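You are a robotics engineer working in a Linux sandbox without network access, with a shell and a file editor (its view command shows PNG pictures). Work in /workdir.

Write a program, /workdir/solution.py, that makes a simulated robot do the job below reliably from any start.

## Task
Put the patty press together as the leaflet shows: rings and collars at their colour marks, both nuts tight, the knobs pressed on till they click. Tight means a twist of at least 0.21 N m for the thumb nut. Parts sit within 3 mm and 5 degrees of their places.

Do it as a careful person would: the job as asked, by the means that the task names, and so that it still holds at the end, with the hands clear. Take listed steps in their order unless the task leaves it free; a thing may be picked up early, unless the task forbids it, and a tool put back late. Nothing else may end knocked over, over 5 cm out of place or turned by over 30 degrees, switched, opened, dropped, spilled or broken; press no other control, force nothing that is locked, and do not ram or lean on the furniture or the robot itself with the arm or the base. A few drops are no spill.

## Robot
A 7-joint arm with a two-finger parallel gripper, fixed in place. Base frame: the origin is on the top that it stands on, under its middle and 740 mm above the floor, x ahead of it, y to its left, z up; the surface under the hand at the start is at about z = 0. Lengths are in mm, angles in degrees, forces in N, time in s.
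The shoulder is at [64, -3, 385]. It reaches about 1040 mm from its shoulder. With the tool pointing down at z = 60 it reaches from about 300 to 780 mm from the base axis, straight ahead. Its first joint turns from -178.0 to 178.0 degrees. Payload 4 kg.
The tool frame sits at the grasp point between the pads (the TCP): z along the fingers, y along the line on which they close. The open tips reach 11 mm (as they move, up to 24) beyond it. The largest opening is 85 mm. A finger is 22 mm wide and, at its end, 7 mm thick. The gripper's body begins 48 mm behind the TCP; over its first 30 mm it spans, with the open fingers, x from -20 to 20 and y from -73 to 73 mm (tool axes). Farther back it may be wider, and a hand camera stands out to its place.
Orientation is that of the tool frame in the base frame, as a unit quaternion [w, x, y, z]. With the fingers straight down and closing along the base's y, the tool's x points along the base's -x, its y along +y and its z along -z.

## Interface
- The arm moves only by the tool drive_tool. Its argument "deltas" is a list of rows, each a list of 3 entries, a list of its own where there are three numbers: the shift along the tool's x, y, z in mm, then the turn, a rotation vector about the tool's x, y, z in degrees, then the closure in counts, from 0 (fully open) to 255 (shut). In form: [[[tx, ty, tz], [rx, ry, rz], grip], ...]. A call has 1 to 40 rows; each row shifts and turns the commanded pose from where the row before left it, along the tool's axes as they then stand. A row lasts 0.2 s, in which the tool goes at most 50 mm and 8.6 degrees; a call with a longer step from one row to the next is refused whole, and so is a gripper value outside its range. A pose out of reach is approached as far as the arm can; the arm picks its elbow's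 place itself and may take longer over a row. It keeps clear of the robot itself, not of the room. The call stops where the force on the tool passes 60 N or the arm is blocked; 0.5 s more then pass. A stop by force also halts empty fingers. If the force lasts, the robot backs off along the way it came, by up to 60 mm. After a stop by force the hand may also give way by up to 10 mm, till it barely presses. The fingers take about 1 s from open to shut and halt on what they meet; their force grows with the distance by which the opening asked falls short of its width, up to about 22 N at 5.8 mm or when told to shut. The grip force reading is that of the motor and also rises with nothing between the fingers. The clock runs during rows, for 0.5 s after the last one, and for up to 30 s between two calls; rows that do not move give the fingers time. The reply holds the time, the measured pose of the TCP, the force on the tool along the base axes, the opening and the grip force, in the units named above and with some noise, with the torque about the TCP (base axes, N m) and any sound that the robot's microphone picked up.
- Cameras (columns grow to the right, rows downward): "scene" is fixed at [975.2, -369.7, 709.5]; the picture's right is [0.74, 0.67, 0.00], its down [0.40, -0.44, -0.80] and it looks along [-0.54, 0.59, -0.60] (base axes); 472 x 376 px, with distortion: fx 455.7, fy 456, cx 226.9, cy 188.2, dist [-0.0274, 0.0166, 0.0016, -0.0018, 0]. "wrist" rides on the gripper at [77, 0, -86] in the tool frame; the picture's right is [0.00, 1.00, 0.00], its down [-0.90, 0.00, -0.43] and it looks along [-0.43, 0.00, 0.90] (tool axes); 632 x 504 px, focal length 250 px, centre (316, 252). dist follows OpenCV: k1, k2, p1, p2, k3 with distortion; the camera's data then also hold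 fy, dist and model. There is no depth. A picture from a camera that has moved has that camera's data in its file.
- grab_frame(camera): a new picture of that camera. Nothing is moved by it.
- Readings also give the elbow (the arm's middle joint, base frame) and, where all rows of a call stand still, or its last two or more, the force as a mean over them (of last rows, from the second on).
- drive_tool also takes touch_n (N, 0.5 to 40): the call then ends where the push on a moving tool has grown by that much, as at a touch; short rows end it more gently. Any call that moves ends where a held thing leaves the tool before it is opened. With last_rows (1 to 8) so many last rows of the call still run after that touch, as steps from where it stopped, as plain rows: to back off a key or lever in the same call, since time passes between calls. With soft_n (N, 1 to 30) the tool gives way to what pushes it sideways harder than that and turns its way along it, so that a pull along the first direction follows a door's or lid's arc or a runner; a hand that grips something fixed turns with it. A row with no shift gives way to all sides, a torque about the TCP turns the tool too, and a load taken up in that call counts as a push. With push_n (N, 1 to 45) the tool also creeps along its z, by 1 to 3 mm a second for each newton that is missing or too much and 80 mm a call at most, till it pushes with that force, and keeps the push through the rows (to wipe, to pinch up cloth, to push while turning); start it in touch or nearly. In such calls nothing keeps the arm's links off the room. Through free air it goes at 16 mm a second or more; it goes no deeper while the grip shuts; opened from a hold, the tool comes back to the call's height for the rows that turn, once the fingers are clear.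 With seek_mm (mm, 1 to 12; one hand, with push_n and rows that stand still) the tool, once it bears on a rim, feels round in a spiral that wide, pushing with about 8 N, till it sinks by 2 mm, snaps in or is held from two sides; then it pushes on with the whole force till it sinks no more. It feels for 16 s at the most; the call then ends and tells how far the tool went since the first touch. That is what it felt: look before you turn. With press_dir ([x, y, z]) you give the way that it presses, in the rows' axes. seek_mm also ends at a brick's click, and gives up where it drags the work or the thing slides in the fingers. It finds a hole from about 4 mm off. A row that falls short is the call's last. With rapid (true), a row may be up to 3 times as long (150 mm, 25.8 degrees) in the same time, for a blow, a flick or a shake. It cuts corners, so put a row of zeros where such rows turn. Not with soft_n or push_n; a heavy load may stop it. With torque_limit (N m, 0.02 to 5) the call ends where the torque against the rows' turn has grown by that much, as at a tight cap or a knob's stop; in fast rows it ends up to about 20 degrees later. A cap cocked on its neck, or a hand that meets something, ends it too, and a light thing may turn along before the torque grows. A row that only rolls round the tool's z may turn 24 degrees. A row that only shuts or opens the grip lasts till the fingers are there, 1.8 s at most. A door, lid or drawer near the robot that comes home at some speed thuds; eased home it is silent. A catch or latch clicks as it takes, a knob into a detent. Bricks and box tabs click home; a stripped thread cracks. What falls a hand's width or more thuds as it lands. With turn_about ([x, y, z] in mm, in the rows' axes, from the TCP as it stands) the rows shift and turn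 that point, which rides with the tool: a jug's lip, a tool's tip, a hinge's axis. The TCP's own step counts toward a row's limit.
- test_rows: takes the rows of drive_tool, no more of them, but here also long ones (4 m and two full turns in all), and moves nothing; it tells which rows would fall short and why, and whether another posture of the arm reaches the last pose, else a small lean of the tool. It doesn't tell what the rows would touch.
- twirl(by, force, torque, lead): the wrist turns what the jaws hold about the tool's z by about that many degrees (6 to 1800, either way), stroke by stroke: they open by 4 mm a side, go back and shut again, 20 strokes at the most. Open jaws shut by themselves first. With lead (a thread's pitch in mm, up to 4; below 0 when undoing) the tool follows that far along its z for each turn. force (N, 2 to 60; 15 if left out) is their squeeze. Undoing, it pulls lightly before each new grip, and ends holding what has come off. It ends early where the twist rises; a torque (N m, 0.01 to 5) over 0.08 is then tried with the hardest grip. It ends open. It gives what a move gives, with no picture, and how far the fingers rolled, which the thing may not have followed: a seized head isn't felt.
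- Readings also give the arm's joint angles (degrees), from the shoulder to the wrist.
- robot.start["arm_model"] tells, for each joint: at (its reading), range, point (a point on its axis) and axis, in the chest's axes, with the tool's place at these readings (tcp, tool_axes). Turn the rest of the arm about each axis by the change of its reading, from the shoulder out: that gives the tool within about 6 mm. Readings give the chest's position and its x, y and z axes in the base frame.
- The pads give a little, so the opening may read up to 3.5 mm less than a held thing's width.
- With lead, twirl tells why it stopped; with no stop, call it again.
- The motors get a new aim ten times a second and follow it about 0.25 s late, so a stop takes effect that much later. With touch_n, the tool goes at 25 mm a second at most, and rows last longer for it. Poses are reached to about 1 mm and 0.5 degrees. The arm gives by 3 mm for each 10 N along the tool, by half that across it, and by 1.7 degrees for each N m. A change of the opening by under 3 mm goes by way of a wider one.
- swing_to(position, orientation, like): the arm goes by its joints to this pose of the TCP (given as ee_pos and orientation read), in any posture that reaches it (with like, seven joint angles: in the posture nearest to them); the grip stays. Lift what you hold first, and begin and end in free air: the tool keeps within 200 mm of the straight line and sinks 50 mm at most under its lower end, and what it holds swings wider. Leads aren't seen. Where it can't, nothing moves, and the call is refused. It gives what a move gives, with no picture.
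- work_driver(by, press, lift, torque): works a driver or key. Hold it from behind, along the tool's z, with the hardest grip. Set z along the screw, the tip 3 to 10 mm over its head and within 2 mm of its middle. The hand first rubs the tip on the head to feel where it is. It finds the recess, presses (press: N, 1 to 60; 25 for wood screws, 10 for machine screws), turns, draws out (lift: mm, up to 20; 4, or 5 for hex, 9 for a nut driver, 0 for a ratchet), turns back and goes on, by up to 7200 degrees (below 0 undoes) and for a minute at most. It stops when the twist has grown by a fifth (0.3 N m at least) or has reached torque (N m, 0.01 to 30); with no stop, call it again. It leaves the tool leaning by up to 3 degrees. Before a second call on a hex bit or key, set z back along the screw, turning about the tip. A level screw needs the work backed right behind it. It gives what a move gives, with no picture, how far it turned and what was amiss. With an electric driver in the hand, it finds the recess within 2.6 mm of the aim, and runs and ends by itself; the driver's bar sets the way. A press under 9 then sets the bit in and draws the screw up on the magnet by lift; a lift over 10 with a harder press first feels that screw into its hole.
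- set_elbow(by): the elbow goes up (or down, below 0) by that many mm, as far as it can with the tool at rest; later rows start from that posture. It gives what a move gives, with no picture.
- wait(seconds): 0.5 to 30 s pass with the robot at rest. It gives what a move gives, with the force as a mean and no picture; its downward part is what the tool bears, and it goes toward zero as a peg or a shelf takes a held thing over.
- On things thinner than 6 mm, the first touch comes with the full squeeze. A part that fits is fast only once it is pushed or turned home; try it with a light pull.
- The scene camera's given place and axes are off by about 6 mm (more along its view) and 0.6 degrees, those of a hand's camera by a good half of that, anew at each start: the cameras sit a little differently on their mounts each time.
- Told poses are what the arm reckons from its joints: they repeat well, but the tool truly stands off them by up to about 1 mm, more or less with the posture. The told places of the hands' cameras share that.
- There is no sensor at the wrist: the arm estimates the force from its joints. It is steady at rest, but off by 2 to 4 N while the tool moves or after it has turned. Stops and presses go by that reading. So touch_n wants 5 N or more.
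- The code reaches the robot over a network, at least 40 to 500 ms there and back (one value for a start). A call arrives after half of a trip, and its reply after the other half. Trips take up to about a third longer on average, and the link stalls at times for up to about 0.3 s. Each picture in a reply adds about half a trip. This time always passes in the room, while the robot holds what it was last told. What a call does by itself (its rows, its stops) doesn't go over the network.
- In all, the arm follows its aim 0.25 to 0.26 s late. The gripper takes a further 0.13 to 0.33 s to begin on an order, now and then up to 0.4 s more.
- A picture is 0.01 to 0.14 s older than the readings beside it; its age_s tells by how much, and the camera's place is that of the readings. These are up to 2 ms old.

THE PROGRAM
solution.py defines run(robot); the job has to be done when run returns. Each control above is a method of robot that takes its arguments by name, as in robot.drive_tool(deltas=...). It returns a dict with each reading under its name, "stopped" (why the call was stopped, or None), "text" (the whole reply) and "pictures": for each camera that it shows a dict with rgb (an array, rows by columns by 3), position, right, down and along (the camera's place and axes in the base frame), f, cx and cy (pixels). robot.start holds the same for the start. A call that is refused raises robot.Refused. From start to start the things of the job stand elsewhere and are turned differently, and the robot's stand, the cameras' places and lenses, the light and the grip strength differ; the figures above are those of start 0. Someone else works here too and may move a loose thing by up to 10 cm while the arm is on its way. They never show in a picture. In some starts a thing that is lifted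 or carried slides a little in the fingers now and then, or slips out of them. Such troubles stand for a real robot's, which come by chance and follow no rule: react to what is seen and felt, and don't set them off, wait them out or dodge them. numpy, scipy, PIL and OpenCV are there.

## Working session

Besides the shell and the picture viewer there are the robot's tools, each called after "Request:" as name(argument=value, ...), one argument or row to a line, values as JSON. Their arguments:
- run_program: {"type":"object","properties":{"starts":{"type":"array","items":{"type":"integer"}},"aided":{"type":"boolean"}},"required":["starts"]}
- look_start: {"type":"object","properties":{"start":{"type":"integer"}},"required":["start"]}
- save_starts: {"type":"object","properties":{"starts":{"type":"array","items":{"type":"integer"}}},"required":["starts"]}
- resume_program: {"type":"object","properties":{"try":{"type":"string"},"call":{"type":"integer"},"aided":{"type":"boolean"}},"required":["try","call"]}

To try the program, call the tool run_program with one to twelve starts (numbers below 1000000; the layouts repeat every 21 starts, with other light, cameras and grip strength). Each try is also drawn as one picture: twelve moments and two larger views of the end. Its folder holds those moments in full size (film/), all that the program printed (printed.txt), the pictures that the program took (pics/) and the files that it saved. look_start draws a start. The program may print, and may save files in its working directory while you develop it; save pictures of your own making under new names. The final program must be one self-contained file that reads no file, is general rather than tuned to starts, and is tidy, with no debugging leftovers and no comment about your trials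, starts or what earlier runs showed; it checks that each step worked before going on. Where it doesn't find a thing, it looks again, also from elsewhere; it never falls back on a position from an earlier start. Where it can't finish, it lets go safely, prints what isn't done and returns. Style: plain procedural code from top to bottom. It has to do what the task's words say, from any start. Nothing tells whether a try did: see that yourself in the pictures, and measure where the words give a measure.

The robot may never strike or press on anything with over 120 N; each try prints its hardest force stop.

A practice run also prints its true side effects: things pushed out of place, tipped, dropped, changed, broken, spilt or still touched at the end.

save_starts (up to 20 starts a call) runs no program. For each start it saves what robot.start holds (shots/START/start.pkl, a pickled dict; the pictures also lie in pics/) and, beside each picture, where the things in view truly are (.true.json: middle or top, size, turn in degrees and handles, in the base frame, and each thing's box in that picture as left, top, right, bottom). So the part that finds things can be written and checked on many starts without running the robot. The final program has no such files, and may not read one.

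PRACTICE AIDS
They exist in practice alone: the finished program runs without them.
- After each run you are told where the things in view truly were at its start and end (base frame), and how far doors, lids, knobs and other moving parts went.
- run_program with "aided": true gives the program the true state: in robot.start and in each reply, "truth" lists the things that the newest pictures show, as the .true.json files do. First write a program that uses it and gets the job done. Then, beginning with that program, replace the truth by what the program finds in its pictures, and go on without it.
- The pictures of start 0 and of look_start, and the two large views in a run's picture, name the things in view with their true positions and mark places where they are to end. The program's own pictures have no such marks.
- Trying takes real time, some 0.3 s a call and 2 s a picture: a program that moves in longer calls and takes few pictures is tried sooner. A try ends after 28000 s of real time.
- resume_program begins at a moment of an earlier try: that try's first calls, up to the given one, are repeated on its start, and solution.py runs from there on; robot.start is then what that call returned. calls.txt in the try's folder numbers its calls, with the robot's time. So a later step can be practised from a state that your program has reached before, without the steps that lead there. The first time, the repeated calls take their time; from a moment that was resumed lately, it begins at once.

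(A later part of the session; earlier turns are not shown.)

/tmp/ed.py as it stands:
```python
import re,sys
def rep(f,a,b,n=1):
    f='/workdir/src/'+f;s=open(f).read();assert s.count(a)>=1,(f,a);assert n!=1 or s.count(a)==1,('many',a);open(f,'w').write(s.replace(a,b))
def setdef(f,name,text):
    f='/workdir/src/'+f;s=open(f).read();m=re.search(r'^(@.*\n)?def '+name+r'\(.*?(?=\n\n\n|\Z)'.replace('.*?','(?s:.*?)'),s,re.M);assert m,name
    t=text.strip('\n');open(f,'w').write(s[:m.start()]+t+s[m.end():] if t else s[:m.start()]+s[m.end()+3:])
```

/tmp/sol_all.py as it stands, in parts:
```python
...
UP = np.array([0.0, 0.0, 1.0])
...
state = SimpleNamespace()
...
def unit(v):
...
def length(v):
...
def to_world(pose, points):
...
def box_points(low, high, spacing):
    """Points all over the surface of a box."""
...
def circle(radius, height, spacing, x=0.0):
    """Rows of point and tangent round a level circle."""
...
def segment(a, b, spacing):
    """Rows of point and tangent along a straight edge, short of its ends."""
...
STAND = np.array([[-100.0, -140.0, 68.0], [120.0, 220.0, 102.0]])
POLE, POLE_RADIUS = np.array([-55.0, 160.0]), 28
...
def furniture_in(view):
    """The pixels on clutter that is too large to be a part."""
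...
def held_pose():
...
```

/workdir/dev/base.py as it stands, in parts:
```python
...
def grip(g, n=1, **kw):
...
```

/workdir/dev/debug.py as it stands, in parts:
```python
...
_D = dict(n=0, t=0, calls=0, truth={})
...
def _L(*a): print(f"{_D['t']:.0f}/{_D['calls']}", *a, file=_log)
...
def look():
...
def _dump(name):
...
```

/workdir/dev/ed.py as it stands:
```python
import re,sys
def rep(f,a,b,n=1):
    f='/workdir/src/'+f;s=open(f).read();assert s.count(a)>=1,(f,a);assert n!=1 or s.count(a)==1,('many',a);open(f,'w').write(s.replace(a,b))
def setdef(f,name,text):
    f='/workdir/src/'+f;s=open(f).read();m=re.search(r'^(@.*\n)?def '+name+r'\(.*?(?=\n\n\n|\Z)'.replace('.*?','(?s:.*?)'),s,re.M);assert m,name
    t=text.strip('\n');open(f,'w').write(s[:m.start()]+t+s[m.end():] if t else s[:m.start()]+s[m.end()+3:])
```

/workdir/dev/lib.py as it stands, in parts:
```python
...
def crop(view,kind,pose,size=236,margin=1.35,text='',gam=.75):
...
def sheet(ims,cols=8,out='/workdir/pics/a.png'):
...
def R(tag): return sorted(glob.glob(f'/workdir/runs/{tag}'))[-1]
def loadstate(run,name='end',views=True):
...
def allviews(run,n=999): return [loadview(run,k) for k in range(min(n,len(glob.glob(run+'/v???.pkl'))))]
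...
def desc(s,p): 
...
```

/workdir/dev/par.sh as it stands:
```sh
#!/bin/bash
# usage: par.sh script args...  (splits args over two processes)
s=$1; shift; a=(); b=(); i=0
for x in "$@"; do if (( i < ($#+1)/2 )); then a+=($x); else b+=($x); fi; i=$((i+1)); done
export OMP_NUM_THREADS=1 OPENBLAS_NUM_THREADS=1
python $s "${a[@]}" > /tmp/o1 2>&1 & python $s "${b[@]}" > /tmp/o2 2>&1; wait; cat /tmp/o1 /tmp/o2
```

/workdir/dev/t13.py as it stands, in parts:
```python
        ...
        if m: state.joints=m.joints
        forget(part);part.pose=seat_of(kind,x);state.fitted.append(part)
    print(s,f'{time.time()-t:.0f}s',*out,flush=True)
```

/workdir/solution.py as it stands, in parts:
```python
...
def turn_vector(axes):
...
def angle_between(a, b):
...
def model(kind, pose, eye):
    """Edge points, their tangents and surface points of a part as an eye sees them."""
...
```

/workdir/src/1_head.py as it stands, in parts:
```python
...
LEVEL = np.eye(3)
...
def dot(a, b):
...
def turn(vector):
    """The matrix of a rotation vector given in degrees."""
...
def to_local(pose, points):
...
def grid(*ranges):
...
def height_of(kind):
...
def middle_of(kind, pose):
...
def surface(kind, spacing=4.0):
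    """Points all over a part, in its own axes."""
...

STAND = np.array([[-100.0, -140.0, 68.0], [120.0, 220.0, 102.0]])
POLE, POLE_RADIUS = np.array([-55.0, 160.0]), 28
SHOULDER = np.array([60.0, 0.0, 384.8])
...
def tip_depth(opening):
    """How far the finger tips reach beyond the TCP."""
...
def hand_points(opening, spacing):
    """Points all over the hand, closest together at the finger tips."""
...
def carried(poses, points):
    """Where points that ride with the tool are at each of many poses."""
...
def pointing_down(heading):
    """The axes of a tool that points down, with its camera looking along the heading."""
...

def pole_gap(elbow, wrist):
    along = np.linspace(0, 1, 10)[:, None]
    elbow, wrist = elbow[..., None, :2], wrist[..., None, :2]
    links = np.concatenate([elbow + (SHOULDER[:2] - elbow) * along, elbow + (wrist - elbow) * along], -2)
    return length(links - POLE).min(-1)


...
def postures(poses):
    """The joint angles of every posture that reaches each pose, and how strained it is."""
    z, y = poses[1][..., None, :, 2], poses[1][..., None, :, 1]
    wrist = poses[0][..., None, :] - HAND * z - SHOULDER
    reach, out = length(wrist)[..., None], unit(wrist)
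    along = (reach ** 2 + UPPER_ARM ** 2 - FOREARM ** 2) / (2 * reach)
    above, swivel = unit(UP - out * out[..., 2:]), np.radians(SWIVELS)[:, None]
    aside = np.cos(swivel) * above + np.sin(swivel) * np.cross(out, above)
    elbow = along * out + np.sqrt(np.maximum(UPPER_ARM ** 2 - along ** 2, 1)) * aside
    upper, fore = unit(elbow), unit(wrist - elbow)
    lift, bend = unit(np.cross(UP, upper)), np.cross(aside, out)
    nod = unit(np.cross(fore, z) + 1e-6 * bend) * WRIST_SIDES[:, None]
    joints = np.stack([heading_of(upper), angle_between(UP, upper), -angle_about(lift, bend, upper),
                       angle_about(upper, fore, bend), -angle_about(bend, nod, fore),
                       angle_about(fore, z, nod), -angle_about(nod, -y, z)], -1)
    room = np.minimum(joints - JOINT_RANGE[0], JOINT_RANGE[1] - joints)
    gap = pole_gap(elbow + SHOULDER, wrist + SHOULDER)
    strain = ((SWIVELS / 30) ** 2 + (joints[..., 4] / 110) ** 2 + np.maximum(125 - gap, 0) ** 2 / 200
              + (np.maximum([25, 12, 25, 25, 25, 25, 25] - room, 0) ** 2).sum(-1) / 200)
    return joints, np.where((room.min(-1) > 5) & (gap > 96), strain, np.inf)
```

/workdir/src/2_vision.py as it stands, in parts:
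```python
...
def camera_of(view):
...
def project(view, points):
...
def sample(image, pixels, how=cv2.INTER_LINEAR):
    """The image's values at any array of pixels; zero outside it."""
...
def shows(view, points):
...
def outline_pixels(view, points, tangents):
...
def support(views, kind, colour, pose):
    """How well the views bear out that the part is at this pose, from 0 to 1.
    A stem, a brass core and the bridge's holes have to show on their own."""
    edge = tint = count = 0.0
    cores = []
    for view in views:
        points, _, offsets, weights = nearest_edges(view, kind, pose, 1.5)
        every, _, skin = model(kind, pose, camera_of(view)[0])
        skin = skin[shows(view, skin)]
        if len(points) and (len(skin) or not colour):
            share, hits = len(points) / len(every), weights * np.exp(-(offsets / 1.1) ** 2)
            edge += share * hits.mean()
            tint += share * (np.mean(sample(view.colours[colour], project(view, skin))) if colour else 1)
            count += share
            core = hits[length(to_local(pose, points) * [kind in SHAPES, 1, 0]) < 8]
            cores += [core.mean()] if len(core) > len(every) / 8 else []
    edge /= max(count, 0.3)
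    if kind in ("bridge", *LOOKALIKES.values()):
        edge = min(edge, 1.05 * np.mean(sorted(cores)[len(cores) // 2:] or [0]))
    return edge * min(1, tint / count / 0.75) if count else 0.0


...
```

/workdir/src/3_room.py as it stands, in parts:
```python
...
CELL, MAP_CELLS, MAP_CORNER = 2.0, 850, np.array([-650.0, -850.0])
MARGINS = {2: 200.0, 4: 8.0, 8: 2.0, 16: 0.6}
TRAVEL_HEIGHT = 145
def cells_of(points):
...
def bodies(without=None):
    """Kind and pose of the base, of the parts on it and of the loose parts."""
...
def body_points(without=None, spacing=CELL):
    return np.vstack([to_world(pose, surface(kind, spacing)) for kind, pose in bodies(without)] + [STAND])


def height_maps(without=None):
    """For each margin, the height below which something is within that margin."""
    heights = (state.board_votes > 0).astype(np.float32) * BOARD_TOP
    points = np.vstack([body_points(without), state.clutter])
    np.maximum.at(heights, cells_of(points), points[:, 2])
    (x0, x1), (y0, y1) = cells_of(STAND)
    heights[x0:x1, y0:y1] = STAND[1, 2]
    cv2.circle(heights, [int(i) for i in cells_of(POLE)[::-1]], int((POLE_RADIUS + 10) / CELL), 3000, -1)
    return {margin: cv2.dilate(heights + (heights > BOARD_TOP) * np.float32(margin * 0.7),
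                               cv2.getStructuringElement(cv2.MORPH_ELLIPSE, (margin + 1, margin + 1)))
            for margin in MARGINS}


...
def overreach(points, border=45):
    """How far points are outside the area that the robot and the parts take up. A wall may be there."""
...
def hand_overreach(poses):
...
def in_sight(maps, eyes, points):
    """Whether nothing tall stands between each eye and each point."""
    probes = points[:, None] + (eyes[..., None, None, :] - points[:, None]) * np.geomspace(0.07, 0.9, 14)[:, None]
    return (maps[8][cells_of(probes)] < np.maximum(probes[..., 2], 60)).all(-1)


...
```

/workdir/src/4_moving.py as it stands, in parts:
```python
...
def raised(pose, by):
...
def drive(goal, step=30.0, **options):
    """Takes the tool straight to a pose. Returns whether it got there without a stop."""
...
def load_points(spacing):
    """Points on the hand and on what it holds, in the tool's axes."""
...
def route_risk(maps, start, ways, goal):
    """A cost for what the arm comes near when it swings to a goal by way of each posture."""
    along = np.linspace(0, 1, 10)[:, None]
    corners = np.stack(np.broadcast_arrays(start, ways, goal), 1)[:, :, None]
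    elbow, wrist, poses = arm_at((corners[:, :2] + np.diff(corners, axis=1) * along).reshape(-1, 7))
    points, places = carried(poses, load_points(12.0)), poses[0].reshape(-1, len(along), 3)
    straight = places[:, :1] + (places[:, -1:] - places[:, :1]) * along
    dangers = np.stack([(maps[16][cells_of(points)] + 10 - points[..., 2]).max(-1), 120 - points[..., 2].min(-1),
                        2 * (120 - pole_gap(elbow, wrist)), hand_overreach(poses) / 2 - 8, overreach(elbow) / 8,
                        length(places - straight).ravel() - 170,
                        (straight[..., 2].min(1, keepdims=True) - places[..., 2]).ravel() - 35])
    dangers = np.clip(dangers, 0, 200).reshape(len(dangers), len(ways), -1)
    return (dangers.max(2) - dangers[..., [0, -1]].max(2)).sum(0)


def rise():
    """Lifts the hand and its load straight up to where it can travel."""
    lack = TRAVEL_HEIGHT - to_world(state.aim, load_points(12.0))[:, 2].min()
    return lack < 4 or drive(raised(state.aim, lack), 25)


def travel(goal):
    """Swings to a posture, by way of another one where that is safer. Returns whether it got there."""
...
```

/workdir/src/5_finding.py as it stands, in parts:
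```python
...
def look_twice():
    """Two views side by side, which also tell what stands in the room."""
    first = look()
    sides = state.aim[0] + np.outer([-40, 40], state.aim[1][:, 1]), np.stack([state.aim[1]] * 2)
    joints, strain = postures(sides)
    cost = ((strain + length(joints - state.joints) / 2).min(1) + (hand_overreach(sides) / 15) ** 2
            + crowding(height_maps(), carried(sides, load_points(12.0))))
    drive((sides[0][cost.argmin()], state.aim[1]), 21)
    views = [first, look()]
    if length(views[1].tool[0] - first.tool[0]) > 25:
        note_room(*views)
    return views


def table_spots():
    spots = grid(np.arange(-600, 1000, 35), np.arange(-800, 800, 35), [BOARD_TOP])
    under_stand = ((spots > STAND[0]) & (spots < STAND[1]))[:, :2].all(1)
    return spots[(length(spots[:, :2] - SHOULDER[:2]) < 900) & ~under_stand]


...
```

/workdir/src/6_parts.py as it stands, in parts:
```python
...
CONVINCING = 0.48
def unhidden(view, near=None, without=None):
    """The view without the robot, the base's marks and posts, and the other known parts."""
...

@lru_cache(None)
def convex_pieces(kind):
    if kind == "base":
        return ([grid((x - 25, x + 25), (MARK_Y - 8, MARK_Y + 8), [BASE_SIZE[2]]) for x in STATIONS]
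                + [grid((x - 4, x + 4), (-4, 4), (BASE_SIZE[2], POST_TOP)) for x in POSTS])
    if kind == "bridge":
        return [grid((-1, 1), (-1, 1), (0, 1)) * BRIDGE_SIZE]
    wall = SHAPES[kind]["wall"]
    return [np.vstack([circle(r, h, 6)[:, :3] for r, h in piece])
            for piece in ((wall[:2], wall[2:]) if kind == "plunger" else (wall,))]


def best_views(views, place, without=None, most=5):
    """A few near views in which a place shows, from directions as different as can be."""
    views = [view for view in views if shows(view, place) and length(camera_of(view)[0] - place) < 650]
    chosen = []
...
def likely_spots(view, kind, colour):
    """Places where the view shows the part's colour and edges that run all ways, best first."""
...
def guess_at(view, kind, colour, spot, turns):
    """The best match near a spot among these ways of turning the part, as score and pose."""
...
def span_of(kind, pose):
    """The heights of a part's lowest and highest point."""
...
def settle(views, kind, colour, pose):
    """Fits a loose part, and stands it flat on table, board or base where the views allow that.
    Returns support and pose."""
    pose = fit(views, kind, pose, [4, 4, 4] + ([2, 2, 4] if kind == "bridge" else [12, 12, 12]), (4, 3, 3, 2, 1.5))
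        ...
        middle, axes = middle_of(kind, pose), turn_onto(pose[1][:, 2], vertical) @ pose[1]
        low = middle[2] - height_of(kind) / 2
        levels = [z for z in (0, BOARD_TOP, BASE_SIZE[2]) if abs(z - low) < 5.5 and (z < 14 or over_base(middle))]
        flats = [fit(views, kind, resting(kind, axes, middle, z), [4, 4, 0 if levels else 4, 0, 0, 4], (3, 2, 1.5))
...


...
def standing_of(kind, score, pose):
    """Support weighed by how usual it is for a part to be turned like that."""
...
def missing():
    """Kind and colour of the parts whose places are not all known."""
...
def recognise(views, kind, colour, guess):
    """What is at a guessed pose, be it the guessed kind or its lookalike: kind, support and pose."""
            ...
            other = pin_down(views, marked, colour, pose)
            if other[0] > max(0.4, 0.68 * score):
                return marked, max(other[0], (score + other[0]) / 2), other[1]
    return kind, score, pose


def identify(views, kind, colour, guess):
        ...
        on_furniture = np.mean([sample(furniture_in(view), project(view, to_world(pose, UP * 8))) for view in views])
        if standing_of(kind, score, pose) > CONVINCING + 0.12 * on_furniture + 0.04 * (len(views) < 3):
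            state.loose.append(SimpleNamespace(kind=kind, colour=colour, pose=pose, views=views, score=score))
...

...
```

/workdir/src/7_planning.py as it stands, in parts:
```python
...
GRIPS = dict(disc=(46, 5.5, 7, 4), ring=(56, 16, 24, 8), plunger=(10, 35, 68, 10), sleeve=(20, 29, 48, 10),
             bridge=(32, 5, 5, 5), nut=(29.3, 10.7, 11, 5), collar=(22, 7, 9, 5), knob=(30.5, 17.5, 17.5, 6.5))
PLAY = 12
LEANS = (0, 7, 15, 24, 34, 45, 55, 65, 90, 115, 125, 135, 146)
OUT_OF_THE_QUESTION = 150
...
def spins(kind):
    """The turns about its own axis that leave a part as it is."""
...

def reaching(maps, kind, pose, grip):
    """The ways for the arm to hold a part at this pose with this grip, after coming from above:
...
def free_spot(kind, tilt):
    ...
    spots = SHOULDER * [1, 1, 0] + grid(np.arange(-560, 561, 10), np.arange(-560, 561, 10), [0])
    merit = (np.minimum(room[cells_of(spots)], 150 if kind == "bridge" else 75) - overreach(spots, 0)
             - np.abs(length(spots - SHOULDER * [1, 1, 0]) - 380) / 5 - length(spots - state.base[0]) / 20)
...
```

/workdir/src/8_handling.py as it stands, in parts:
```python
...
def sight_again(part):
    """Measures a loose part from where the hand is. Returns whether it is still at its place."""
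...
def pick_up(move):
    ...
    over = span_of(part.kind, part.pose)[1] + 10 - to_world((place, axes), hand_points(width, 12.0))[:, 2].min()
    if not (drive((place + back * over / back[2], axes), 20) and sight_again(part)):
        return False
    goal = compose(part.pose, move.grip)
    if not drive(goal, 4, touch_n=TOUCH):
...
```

```bash
cd /workdir/dev && cat > t14.py <<'E'
from lib import *
for s in map(int,sys.argv[1:]):
    r=R(f'01[56]_start{s}');loadstate(r,'re');out=[]
    for p in state.loose:
        f=np.mean([sample(furniture_in(view), project(view, to_world(p.pose, UP * 8))) for view in p.views])
        if f>0: out.append(f'{desc(s,p)} f{f:.1f} n{len(p.views)} |')
    print(s,*out,flush=True)
E
./par.sh t14.py $(seq 0 20); ./par.sh t13.py 1 2 3 4 5 6 7 8 9 10 11 13 14 15 16 17 18 19 20
```

```text
0
1
2
3
4
5
6
7
8 nut 0.66 t42 [503. 474.  11.] f0.4 n5 |
9
10
11
12
13
14
15
16 nut 0.74 t8 [448. 480.   9.] f0.2 n5 |
17
18
19
20 slee 0.57 e1.2 f0.2 n5 |
1 7s di9 di11 di14L7 ri7L7 ri7 ri4 pl2 pl2 pl7 sl7 sl6 br12L15 nu3 nu5 co24L24 co8 co5 kn2 kn2 kn4
2 6s di7 di6 di8 ri7L7 ri7L7 ri4 pl1 pl2 pl13L24 sl8 sl8 br9L7 nu3 nu4 co5 co8 co5 kn1 kn2 kn5
3 8s di4 di7 di11 ri4 ri6 ri6 pl1 pl1 pl4 sl7 sl14L15 br13L7 nu13 nu72L24[[577. 476.   5.] t39 via 20L45] co6 co8 co15L7 kn2 kn1 kn6
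4 8s di6 di6 di--[[-33. 237.   8.] t0 via 27L24] ri7L7 ri18L15 ri8 pl4 pl7L7 pl10 sl7 sl9 br5 nu3 nu5 co28L24 co6 co7 kn2 kn2 kn6
5 7s di8 di8 di22L15 ri4 ri12 ri5 pl1 pl3 pl4 sl7 sl7 br10L7 nu5 nu--[[501. 422.   5.] t39 via 27L45] co9 co6 co5 kn1 kn2 kn4
6 8s di4 di14 di--[[-101.  209.    8.] t0 via 139L24] ri7L7 ri7 ri7L7 pl1 pl3 pl9 sl11 sl10L7 br6 nu2 nu7 co10 co10 co6 kn2 kn2 kn6
7 9s di5 di10L7 di13 ri8 ri16L15 ri5 pl1 pl4 pl10L24 sl15L15 sl15L15 br6 nu5 nu6 co11 co7 co5 kn1 kn2 kn4
8 8s di6 di10L7 di--[[-81. 228.   8.] t0 via NO] ri7 ri7 ri6 pl1 pl2 pl5 sl7 sl15L15 br16L7 nu3 nu--[[506. 470.   5.] t42 via 43L55] co5 co6 co6 kn1 kn2 kn5
9 5s di4 di9 di32L7 ri4 ri4 ri6 pl2 pl4 pl7L7 sl8 sl--[[ 750. -337.   10.] t90 via 28L55] br11L15 nu2 nu4 co6 co6 co6 kn2 kn2 kn4
10 6s di4 di8 di11 ri4 ri10 ri7 pl1 pl1 pl4 sl8 sl7 br9L7 nu3 nu4 co5 co7 co6 kn2 kn2 kn4
11 10s di4 di9 di24L24 ri6L7 ri9L15 ri6 pl1 pl9 pl17L24 sl7 NONE sleeve br10L7 nu2 nu4 co--[[586. 153.  10.] t91 via 34L45] co7 co5 kn1 kn2 kn4
13 6s di5 di9 di11 ri5 ri5 ri6 pl2 pl1 pl5 sl10L7 sl--[[158. 529.  17.] t88 via 46L65] br11L7 nu3 nu5 co5 co6 co6 kn1 kn2 kn4
14 8s di6 di8 di--[[-51. 233.   8.] t0 via 48L24] ri4 ri7 ri6 pl2 pl2 pl8 sl8 sl6 br10L7 nu4 nu3 co--[[574. 154.  12.] t92 via 41L45] co6 co6 kn1 kn2 kn4
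15 10s di8 di10 di32L24 ri7L7 ri12 ri9L7 pl5 pl5L7 NONE plunger sl9 sl11 br5 nu4 nu11 co6 co8 co4 kn3 kn3 kn3
16 12s di4 di15 di19L7 ri6 ri5 ri6 pl5 pl11L7 pl20L24 sl8 sl10L7 br6 nu4 nu16L7 co6 co8 co5 kn2 kn1 kn5
17 8s di4 di9 di--[[183. 127.  -4.] t0 via NO] ri5 ri13L15 ri6 pl1 pl1 pl11L15 sl7 sl20L15 br9L7 nu2 nu4 co5 co7 co5 kn2 kn1 kn4
18 7s di4 di9 di13L7 ri5 ri11 ri5 pl1 pl1 pl5 sl10L7 sl--[[505. 375.   8.] t65 via NO] br9L7 nu2 nu3 co5 co7 co5 kn3 kn5 kn--[[505. 297.   9.] t67 via 47L65]
19 9s di5 di6 di10 ri4 ri7 ri6 pl2 pl4 pl12 sl20L24 sl--[[835. 395.  10.] t93 via 37L55] br10L7 nu5 nu5 co--[[605. 152.  11.] t91 via 59L65] co8 co11 kn5 kn4 kn4
20 7s di4 di4 di12 ri7L7 ri11 ri7L7 pl2 pl4 pl6L7 sl11 sl16L15 br7 nu5 nu7 co5 co8 co8 kn2 kn2 kn4
```

```bash
cd /workdir/dev && cat > t15.py <<'E'
from lib import *
ims=[]
for s,c in ((4,(-33,237,14)),(6,(-101,209,14)),(8,(-81,228,14))):
    r=R(f'01[56]_start{s}');loadstate(r,'re',views=False);V=allviews(r,27);c=np.array(c,float)
    W=sorted([v for v in V[::2] if shows(v,c)],key=lambda v:length(camera_of(v)[0]-c))[:2]
    for v in W:
        im=(255*(v.smooth/255)**.6).astype('uint8');print(s,v.n,camera_of(v)[0])
        P=box_points(*STAND,8);P=P[((np.isclose(P,STAND[0])|np.isclose(P,STAND[1])).sum(1)>1)]
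        P=np.vstack([P]+[circle(POLE_RADIUS,z,8)[:,:3]+np.r_[POLE,0] for z in (102,200)])
        for q in project(v,P): cv2.circle(im,(int(q[0]),int(q[1])),1,(255,0,255),-1)
        ims.append(im)
sheet(ims,2)
E
python t15.py
```

```text
4 22 [-106.68  366.96  261.67]
4 12 [ 56.28 322.61 305.57]
6 12 [182.16 287.72 282.8 ]
6 16 [-116.13  462.95  368.71]
8 14 [ -1.42 422.17 288.91]
8 20 [-62.95 419.86 306.38]
```

View /workdir/pics/a.png

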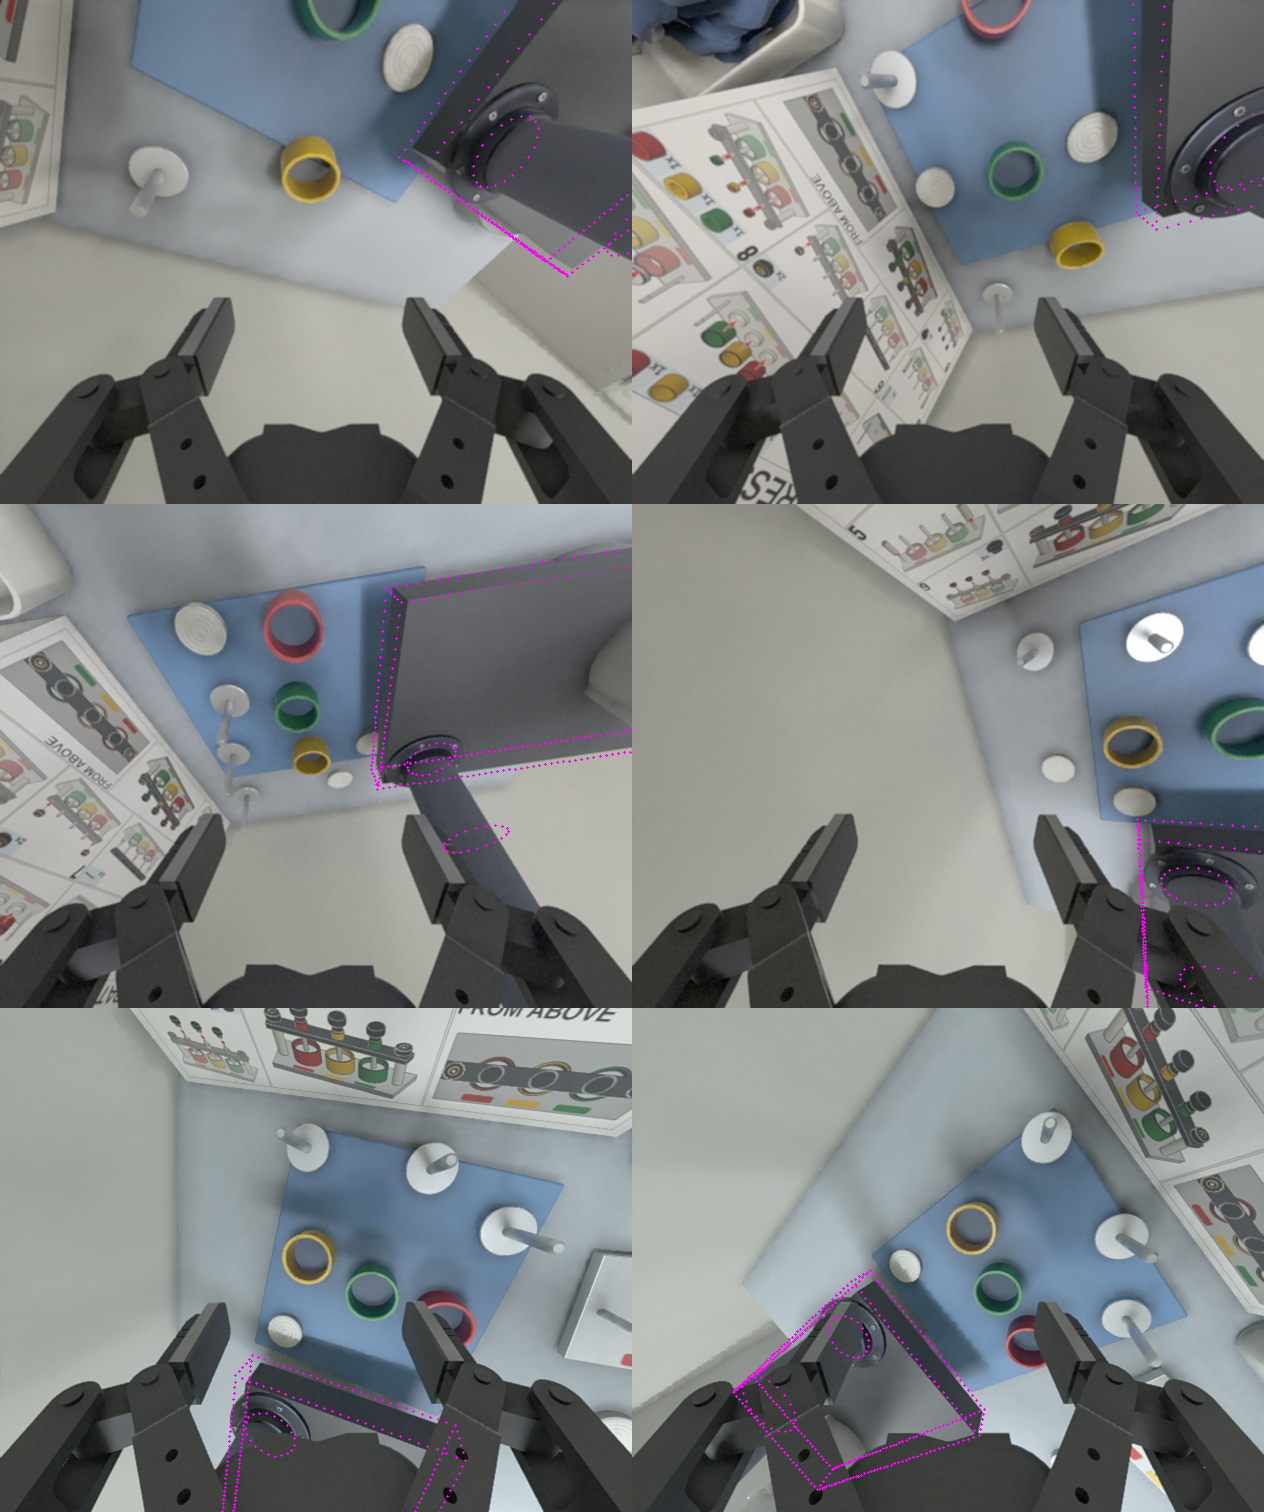

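```bash
cd /workdir/dev && cat > t16.py <<'E'
from lib import *
from scipy.optimize import minimize
def edges(p,eye):
    x0,x1,y1,z0,z1,px,py,pr=p;E=[segment((x0+70,y1,z1),(x1,y1,z1),5),segment((x1,0,z1),(x1,y1,z1),5),segment((x0,0,z1),(x0,110,z1),5)]
    if eye[1]>y1: E+=[segment((x0,y1,z0),(x1,y1,z0),5),segment((x0,y1,z0),(x0,y1,z1),2),segment((x1,y1,z0),(x1,y1,z1),2)]
    if eye[0]>x1: E+=[segment((x1,0,z0),(x1,y1,z0),5)]
    for s in(-1,1):
        f=np.array([px,py,0])+pr*s*unit(np.cross(UP,eye-[px,py,0]));E.append(segment(f+130*UP,f+400*UP,8))
    return np.vstack(E)
for s in map(int,sys.argv[1:]):
    r=R(f'01[56]_start{s}');loadstate(r,'re',views=False);V=allviews(r,41)[::2]
    def cost(p,sig):
        t=0
        for v in V:
            E=edges(p,camera_of(v)[0]);E=E[shows(v,E[:,:3])]
            if len(E)==0: continue
            px,n=outline_pixels(v,E[:,:3],E[:,3:]);w=np.c_[n[:,0]**2-n[:,1]**2,2*n[:,0]*n[:,1]]
            t+=(sample(v.f[sig],px)*w).sum()
        return -t
    for v in V: v.f={k:cv2.GaussianBlur(v.field,(0,0),k) for k in (4,1)}
    p=np.array([-90,120,210,65,100,-55,160,30.])
    for sig in(4,4,1,1):
        for i in range(8):
            d=np.arange(-3,3.1,.5)*sig;c=[cost(p+np.eye(8)[i]*x,sig) for x in d];p[i]+=d[np.argmin(c)]
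    print(s,p)
E
./par.sh t16.py 4 6 8 14 15 16 12 2
```

```text
4 [-89.  120.  215.5  67.  101.  -51.  166.5  30.5]
6 [-92.5 130.5 215.5  66.5 100.5 -66.  168.   30. ]
8 [-90.  118.5 214.5  66.  100.5 -51.  166.   30. ]
14 [-89.  135.5 213.   66.  100.  -53.5 141.   30. ]
15 [-97.5 120.5 215.5  67.5 101.5 -68.5 172.   36. ]
16 [-90.  121.5 216.   67.5 101.5 -64.5 164.   28. ]
12 [-89.5 120.5 215.   66.  101.  -53.5 149.5  30. ]
2 [-94.5 131.  213.5  65.   98.5 -63.5 148.   34. ]
```

```bash
cd /workdir/dev && python - <<'E'
from ed import *
rep('1_head.py','''STAND = np.array([[-100.0, -140.0, 68.0], [120.0, 220.0, 102.0]])
POLE, POLE_RADIUS = np.array([-55.0, 160.0]), 28''','''STAND = np.array([[-90.0, -140.0, 66.0], [120.0, 216.0, 101.0]])
POLE, POLE_RADIUS = np.array([-51.0, 166.0]), 31''')
rep('1_head.py','''def pole_gap(elbow''','''def stand_gap(points):
    """How far points are from the robot's plate and from the pole on it, which has a flange."""
    plate = length(points - np.clip(points, *STAND))
    pole = length(points[..., :2] - POLE) - np.interp(points[..., 2], (60, 95, 115, 140), (0, 49, 49, POLE_RADIUS))
    return np.minimum(plate, pole)


def pole_gap(elbow''')
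rep('1_head.py','np.maximum(125 - gap, 0)','np.maximum(122 - gap, 0)')
rep('1_head.py','(gap > 96)','(gap > 94)')
rep('3_room.py',''' for kind, pose in bodies(without)] + [STAND])''',''' for kind, pose in bodies(without)] + [UP])''')
rep('3_room.py','''    (x0, x1), (y0, y1) = cells_of(STAND)
    heights[x0:x1, y0:y1] = STAND[1, 2]
    cv2.circle(heights, [int(i) for i in cells_of(POLE)[::-1]], int((POLE_RADIUS + 10) / CELL), 3000, -1)
''','')
setdef('3_room.py','crowding','''
def crowding(maps, points, under_plate=False):
    """A cost for bringing each set of points straight down to where they are."""
    cells = cells_of(points)
    depths = {margin: (maps[margin][cells] - points[..., 2]).max(-1) for margin in MARGINS}
    gap = stand_gap(points if under_plate else np.maximum(points, [-np.inf, -np.inf, STAND[1, 2]])).min(-1)
    return (sum(cost * (depths[margin] > 0) * (1 + depths[margin] / 50) for margin, cost in MARGINS.items())
            + np.interp(gap, (3, 5, 10, 20), (200, 14, 4, 0)))
''')
rep('3_room.py','''    return (maps[8][cells_of(probes)] < np.maximum(probes[..., 2], 60)).all(-1)''','''    return ((maps[8][cells_of(probes)] < np.maximum(probes[..., 2], 60)) & (stand_gap(probes) > 5)).all(-1)''')
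rep('4_moving.py','''                        2 * (120 - pole_gap(elbow, wrist)), hand_overreach(poses) / 2 - 8, overreach(elbow) / 8,
                        length(places - straight).ravel() - 170,''','''                        2 * (117 - pole_gap(elbow, wrist)), 3 * (30 - stand_gap(points).min(-1)),
                        hand_overreach(poses) / 2 - 8, overreach(elbow) / 8, length(places - straight).ravel() - 170,''')
rep('5_finding.py','''((spots > STAND[0]) & (spots < STAND[1]))''','''((spots > STAND[0] + 30) & (spots < STAND[1] - 30))''')
rep('6_parts.py','''        low = middle[2] - height_of(kind) / 2
''','''        low = max(middle[2] - height_of(kind) / 2, 0)
''')
rep('6_parts.py','''CONVINCING + 0.12 * on_furniture + 0.04''','''CONVINCING + doubt * on_furniture ** 2 + 0.04''')
rep('6_parts.py','''        if standing_of(kind, score, pose) > CONVINCING +''','''        doubt = 0.4 if kind == "sleeve" else 0.12
        if standing_of(kind, score, pose) > CONVINCING +''')
setdef('7_planning.py','grips','''
@lru_cache(None)
def grips(kind):
    """The ways to grip a part, easiest first: cost, lean from its axis and the tool's pose in its axes."""
    width, middle, height, depth = GRIPS[kind]
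    leans = {side * lean for lean in LEANS for side in (1, -1)}
    found = []
    for lean, less, aside, lower in product(leans, (0, 0.5, 1), (0, -5, 5), (0, 12, 24) if middle > 25 else [0]):
        axes = turn([0, lean, 0]) @ pointing_down(0)
        contact = UP * (middle + (height - middle) * np.cos(np.radians(lean)) - lower)
        pad = [aside, 0, tip_depth(width) - depth + less * (depth - 1.5)]
        cost = abs(lean) / 3.5 + 5 * less ** 2 + 3 * less + abs(aside) / 2 + lower / 3
        found.append((cost, abs(lean), (contact - axes @ pad, axes)))
    return sorted(found, key=lambda entry: entry[0])
''')
setdef('7_planning.py','reaching','''
def way_out(place, axes):
    """The shift, square to the fingers, that takes what is at this place clear of the robot's plate."""
    away = (place - np.clip(place, STAND[0] + 40, STAND[1] - 40)) * [1, 1, 0]
    away = unit(away) * max(42 - length((place - np.clip(place, *STAND))[:2]), 0)
    return away - axes[..., 1] * dot(axes[..., 1], away)[..., None]


def reaching(maps, kind, pose, grip):
    """The ways for the arm to hold a part at this pose with this grip, after coming from above:
    their costs, the tool's poses in the part's axes and the postures at the height of travel."""
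    local = spins(kind) @ grip[0], spins(kind) @ grip[1]
    places, axes = to_world(pose, local[0]), pose[1] @ local[1]
    width, out = GRIPS[kind][0], way_out(middle_of(kind, pose), axes)
    cost = (axes[:, 2, 1] / 0.2) ** 2 + np.where((axes[:, 2, 2] < -0.4) & (np.abs(axes[:, 2, 1]) < 0.6), 0, np.inf)
    joints = np.zeros((len(cost), 7))
    keep = cost < OUT_OF_THE_QUESTION
    if keep.any():
        tools, tips = (places[keep], axes[keep]), hand_points(width, 3.0)
        hand = np.vstack([hand_points(width + PLAY, 4.0), tips[tips[:, 2] == tips[:, 2].max()]])
        points = carried(tools, hand)
        cost[keep] += (crowding(maps, points, out.any()) + (hand_overreach(tools) / 14) ** 2
                       + np.interp(points[..., 2].min(1), (0, 0.5, 2.5), (OUT_OF_THE_QUESTION, 8, 0)))
        if out.any():
            points = carried(raised(tools, 15), np.vstack([hand, to_local(grip, surface(kind))]))
            cost[keep] += crowding(maps, points + out[keep, None])
        keep = cost < OUT_OF_THE_QUESTION
    if keep.any():
        lifts = np.linspace(0, TRAVEL_HEIGHT - span_of(kind, pose)[0], 3)[:, None]
        every, strain = postures(raised((places[keep] + out[keep] * (lifts[..., None] > 0), axes[keep]), lifts))
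        strain = strain.max(0) + np.maximum(np.ptp(every, axis=0).max(-1) - 45, 0)
        cost[keep] += strain.min(1)
        joints[keep] = every[-1, np.arange(len(strain)), strain.argmin(1)]
    return cost, local, joints
''')
rep('7_planning.py','''    merit = (np.minimum(room[cells_of(spots)], 150 if kind == "bridge" else 75) - overreach(spots, 0)''','''    room = np.minimum(room[cells_of(spots)], stand_gap(spots + UP * STAND[1, 2]) - 30)
    merit = (np.minimum(room, 150 if kind == "bridge" else 75) - overreach(spots, 0)''')
rep('8_handling.py','''    if not (drive((place + back * over / back[2], axes), 20) and sight_again(part)):
        return False
''','''    before = place + back * over / back[2] + way_out(middle_of(part.kind, part.pose), axes), axes
    if not (drive(before, 20) and sight_again(part)):
        return False
    state.visited.append(part.pose[0])
''')
rep('4_moving.py','''    """Lifts the hand and its load straight up to where it can travel."""
    lack = TRAVEL_HEIGHT - to_world(state.aim, load_points(12.0))[:, 2].min()
''','''    """Lifts the hand and its load to where they can travel: straight up, once clear of the robot's plate."""
    tips = to_world(state.aim, UP * 18)
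    out = way_out(tips, state.aim[1])
    if tips[2] < STAND[0, 2] and length(out) > 2:
        drive((state.aim[0] + UP * 15 + out, state.aim[1]), 10)
    lack = TRAVEL_HEIGHT - to_world(state.aim, load_points(12.0))[:, 2].min()
''')
E
sed -i 's/        forget(part);part.pose=seat/        state.visited.append(part.pose[0]);forget(part);part.pose=seat/' t13.py
./par.sh t8.py 13 17;./par.sh t13.py 4 6 8 12 14 17 18 19
cat > t17.py <<'E'
from lib import *
s=15;r=R(f'01[56]_start{s}');loadstate(r,'re',views=False);V=allviews(r,27);c=np.array([-267,381,8.])
for v in V:
    if shows(v,c):
        u=unhidden(v);S=likely_spots(u,'plunger','pale');k=[i for i,x in enumerate(S) if length((x-c)[:2])<30]
        print(v.n,round(length(camera_of(v)[0]-c)),k,len(S),guess_at(u,'plunger','pale',c+[0,0,7],[LEVEL])[0],guess_at(u,'disc','pale',c+[0,0,7],[LEVEL])[0],sample(v.colours['pale'],project(v,c+grid((-10,10),(-10,10),[0]))))
print(recognise(best_views(V,c),'plunger','pale',(c*[1,1,0],LEVEL)))
E
python t17.py
```

```text
13 [12] 16 35s [] min 0.50 slee 0.64 t88 [129. 529.  18.]
17 [16] 16 39s [] min 0.58 ring 0.76 t10 e1.1(t11) | plun 0.61 t12 e0.9(t13)
4 19s di6 di6 di30L24 ri6L7 ri17L15 ri6 pl2 pl6L7 pl10 sl7 sl9 br5 nu3 nu5 co11L7 co5 co6 kn2 kn2 kn2
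6 15s di4 di14 di40L24 ri6L7 ri7 ri7L7 pl1 pl3 pl9 sl7 sl10L7 br5 nu2 nu8 co9 co6 co6 kn1 kn2 kn3
8 21s di6 di10L7 di33L24 ri7 ri6 ri6 pl1 pl2 pl5 sl7 sl15L15 br16L7 nu2 nu--[[506. 470.   5.] t42 via 42L55] co5 co6 co6 kn1 kn2 kn2
12 43s di11 di30L15 di44L15 ri8 ri22L24 ri12 pl4 pl14L24 pl20L7 sl13L7 sl7 br16L24 nu8 nu6 co16L15 co6 co26L7 kn4 kn3 kn5
14 17s di6 di8 di29L24 ri4 ri8 ri6 pl1 pl1 pl9 sl8 sl6 br10L7 nu2 nu3 co--[[574. 154.  12.] t92 via 29L45] co8 co5 kn1 kn2 kn2
17 14s di4 di9 di23L15 ri5 ri12L15 ri6 pl1 pl1 pl10L15 sl7 sl8 br10L7 nu2 nu4 co5 co5 co5 kn2 kn1 kn2
18 20s di4 di9 di13L7 ri5 ri11 ri5 pl1 pl1 pl5 sl10L7 sl--[[505. 375.   8.] t65 via 39L65] br9L7 nu2 nu2 co5 co7 co5 kn3 kn2 kn--[[505. 297.   9.] t67 via 43L65]
19 16s di5 di6 di10 ri4 ri6 ri6 pl2 pl2 pl9L7 sl16L24 sl--[[835. 395.  10.] t93 via 31L55] br8L7 nu2 nu2 co--[[605. 152.  11.] t91 via 63L65] co6 co11 kn2 kn2 kn2
8 560 [9] 70 0.17589902927895557 0.42324507236480713 [1 1 1 1]
11 422 [1, 4, 10] 70 0.2815830707550049 0.3801499009132385 [1 1 1 1]
12 419 [1, 4] 70 0.35541844367980957 0.3717019259929657 [1 1 1 1]
15 338 [0, 3, 12, 15] 70 0.2215681757245745 0.4425351321697235 [1 1 1 1]
16 326 [0, 4, 5, 6] 70 0.39131873846054077 0.42006057500839233 [1 1 1 1]
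19 562 [5, 39, 63] 70 0.2593904137611389 0.2938576638698578 [1 1 1 1]
20 588 [] 70 0.25676411390304565 0.2944003641605377 [1 1 1 1]
23 408 [2, 4, 25] 70 0.34651026129722595 0.43531954288482666 [1 1 1 1]
24 406 [3, 8, 16, 25] 70 0.3103340268135071 0.40414559841156006 [1 1 1 1]
('disc', np.float64(0.6083288863893578), (array([-267.52,  380.49,    0.  ]), array([[ 1.  , -0.01,  0.  ],
       [ 0.01,  1.  ,  0.  ],
       [-0.  , -0.  ,  1.  ]])))
```

```bash
cd /workdir/dev && cat > t10.py <<'E'
from lib import *
ims=[]
for s in (13,9,18,19):
    r=R(f'01[56]_start{s}');loadstate(r,'re')
    p=[p for p in state.loose if p.kind=='sleeve' and abs(p.pose[1][2,2])<.9][0]
    ims+=[crop(v,p.kind,p.pose,text=f'{s} {v.n} {support([v],p.kind,p.colour,p.pose):.2f}',margin=1.5,size=180) for v in p.views]
    while len(ims)%5: ims.append(ims[0]*0)
sheet(ims,5)
E
python t10.py
```

```text
(no output)
```

View /workdir/pics/a.png

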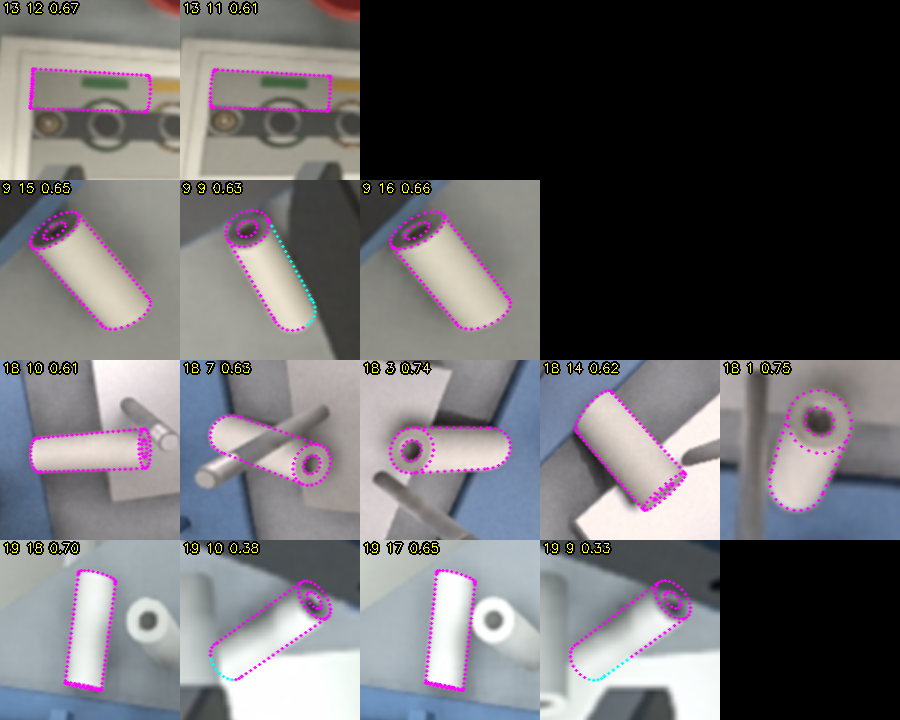

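```bash
cd /workdir/dev && cat > t14.py <<'E'
from lib import *
for s in map(int,sys.argv[1:]):
    r=R(f'01[56]_start{s}');loadstate(r,'re');out=[]
    for p in state.loose:
      if p.kind=='sleeve':
        T=[];E=[]
        for v in p.views:
            sk=model(p.kind,p.pose,camera_of(v)[0])[2];sk=sk[shows(v,sk)]
            T+=list(sample(v.colours[p.colour],project(v,sk)))
        out.append(f'{np.mean(T):.2f}')
    print(s,*out,end='; ')
E
./par.sh t14.py $(seq 0 20)
python - <<'E'
from ed import *
rep('2_vision.py','''    return edge * min(1, tint / count / 0.75) if count else 0.0''','''    return edge * np.interp(tint / max(count, 1e-6), (0.6, 0.93) if kind == "sleeve" else (0, 0.75), (0, 1))''')
rep('6_parts.py','''        doubt = 0.4 if kind == "sleeve" else 0.12
''','')
rep('6_parts.py','doubt * on_furniture ** 2','0.15 * on_furniture ** 2')
rep('6_parts.py','''if other[0] > max(0.4, 0.68 * score):
                return marked, max(other[0], (score + other[0]) / 2), other[1]''','''if other[0] > (max(0.4, 0.68 * score) if (plain, colour) in missing() else 0.28):
                return marked, max(other[0], (3 * score + other[0]) / 4), other[1]''')
E
cat >> debug.py <<'E'
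def _wrap(name, pre=None, post=None):
    f = globals()[name]
    def g(*a, **k):
        x = pre(*a, **k) if pre else None
        r = f(*a, **k)
        if post: post(r, x, *a)
        return r
    globals()[name] = g
_tilt = lambda pose: round(float(angle_between(pose[1][:, 2], UP)), 1)
_P = lambda p: f'{p.kind} {p.pose[0]} t{_tilt(p.pose)} s{p.score:.2f}'
_E = []
def _ev(s): _E.append(f"{s}@{_D['calls']}"); _L('!!', s)
def _put(kind, colour, x): _L('== PUT', kind, colour, x, f'cpu {_time.process_time():.0f}'); _dump(f"c{_D['calls']}")
_wrap('put_in', _put)
_wrap('tighten', lambda p: (_L('== TIGHTEN'), _dump(f"c{_D['calls']}")))
_wrap('pick_up', lambda m: _L('pick', _P(m.part), f'cost {m.cost:.0f} lean', 180 - _tilt(m.grip), 'to', m.target[0]), lambda r, x, m: r or _ev('pickfail ' + m.part.kind))
_wrap('sight_again', lambda p: p.pose, lambda r, x, p: _L('sight', r, _P(p), 'd', p.pose[0] - x[0]))
_wrap('follow_held', lambda v: (state.held.pose, state.held.score), lambda r, x, v: (_L('held', r, _P(state.held), f'was {x[1]:.2f} d', state.held.pose[0] - x[0][0]), length(state.held.pose[0] - x[0][0]) > 1 and _ev(f'slid {state.held.kind} {state.held.pose[0] - x[0][0]}')))
_wrap('follow_base', lambda v: state.base, lambda r, x, v: (_L('base', r, 'd', state.base[0][:2] - x[0][:2], f'{turn_vector(state.base[1] @ x[1].T)[2]:.2f}'), r or _ev('nobase')))
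_wrap('check_fitted', None, lambda r, x, p, *a: (_L('fitted', r, _P(p)), r or _ev('notfitted ' + p.kind)))
_wrap('insert', lambda x: _D['calls'], lambda r, x, *a: (r or _ev('insertfail'), r and _D['calls'] - x > 8 and _ev(f"retry {state.held.kind} {_D['calls'] - x}"), _L('foot', held_pose()[0], _tilt(held_pose()))))
_wrap('search', lambda *a, **k: _D['n'], lambda r, x, *a: (_L('searched', missing(), *map(_P, state.loose[-2:])), _ev(f"search{_D['n'] - x}{[k for k, _ in missing()] or ''}")))
_wrap('set_down', None, lambda r, x, *a: _ev(f'setdown {r}'))
_wrap('travel', None, lambda r, x, *a: r or _ev('travelfail'))
def _end(*a):
    look(); _dump('end'); print(len(state.fitted), 'fitted; cpu', round(_time.process_time()), '|', '; '.join(_E)[:900])
_wrap('run', None, _end)
E
cd ..; cat > mk.sh <<'E'
#!/bin/bash
cd /workdir; cat src/[0-9]*.py dev/debug.py "$@" > solution.py; python -m pyflakes solution.py 2>/dev/null; python -m py_compile solution.py
E
chmod +x mk.sh; ./mk.sh
```

```text
0 1.00 1.00; 1 1.00 1.00; 2 1.00 1.00; 3 1.00 1.00; 4 1.00 1.00; 5 1.00 1.00; 6 1.00 1.00; 7 1.00 1.00; 8 1.00 1.00; 9 1.00 0.99; 10 1.00 1.00; 11 1.00; 12 1.00 1.00; 13 1.00 0.93; 14 1.00 1.00; 15 1.00 1.00; 16 1.00 0.99; 17 1.00 0.99; 18 1.00 1.00; 19 1.00 0.99; 20 1.00 1.00; 
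```

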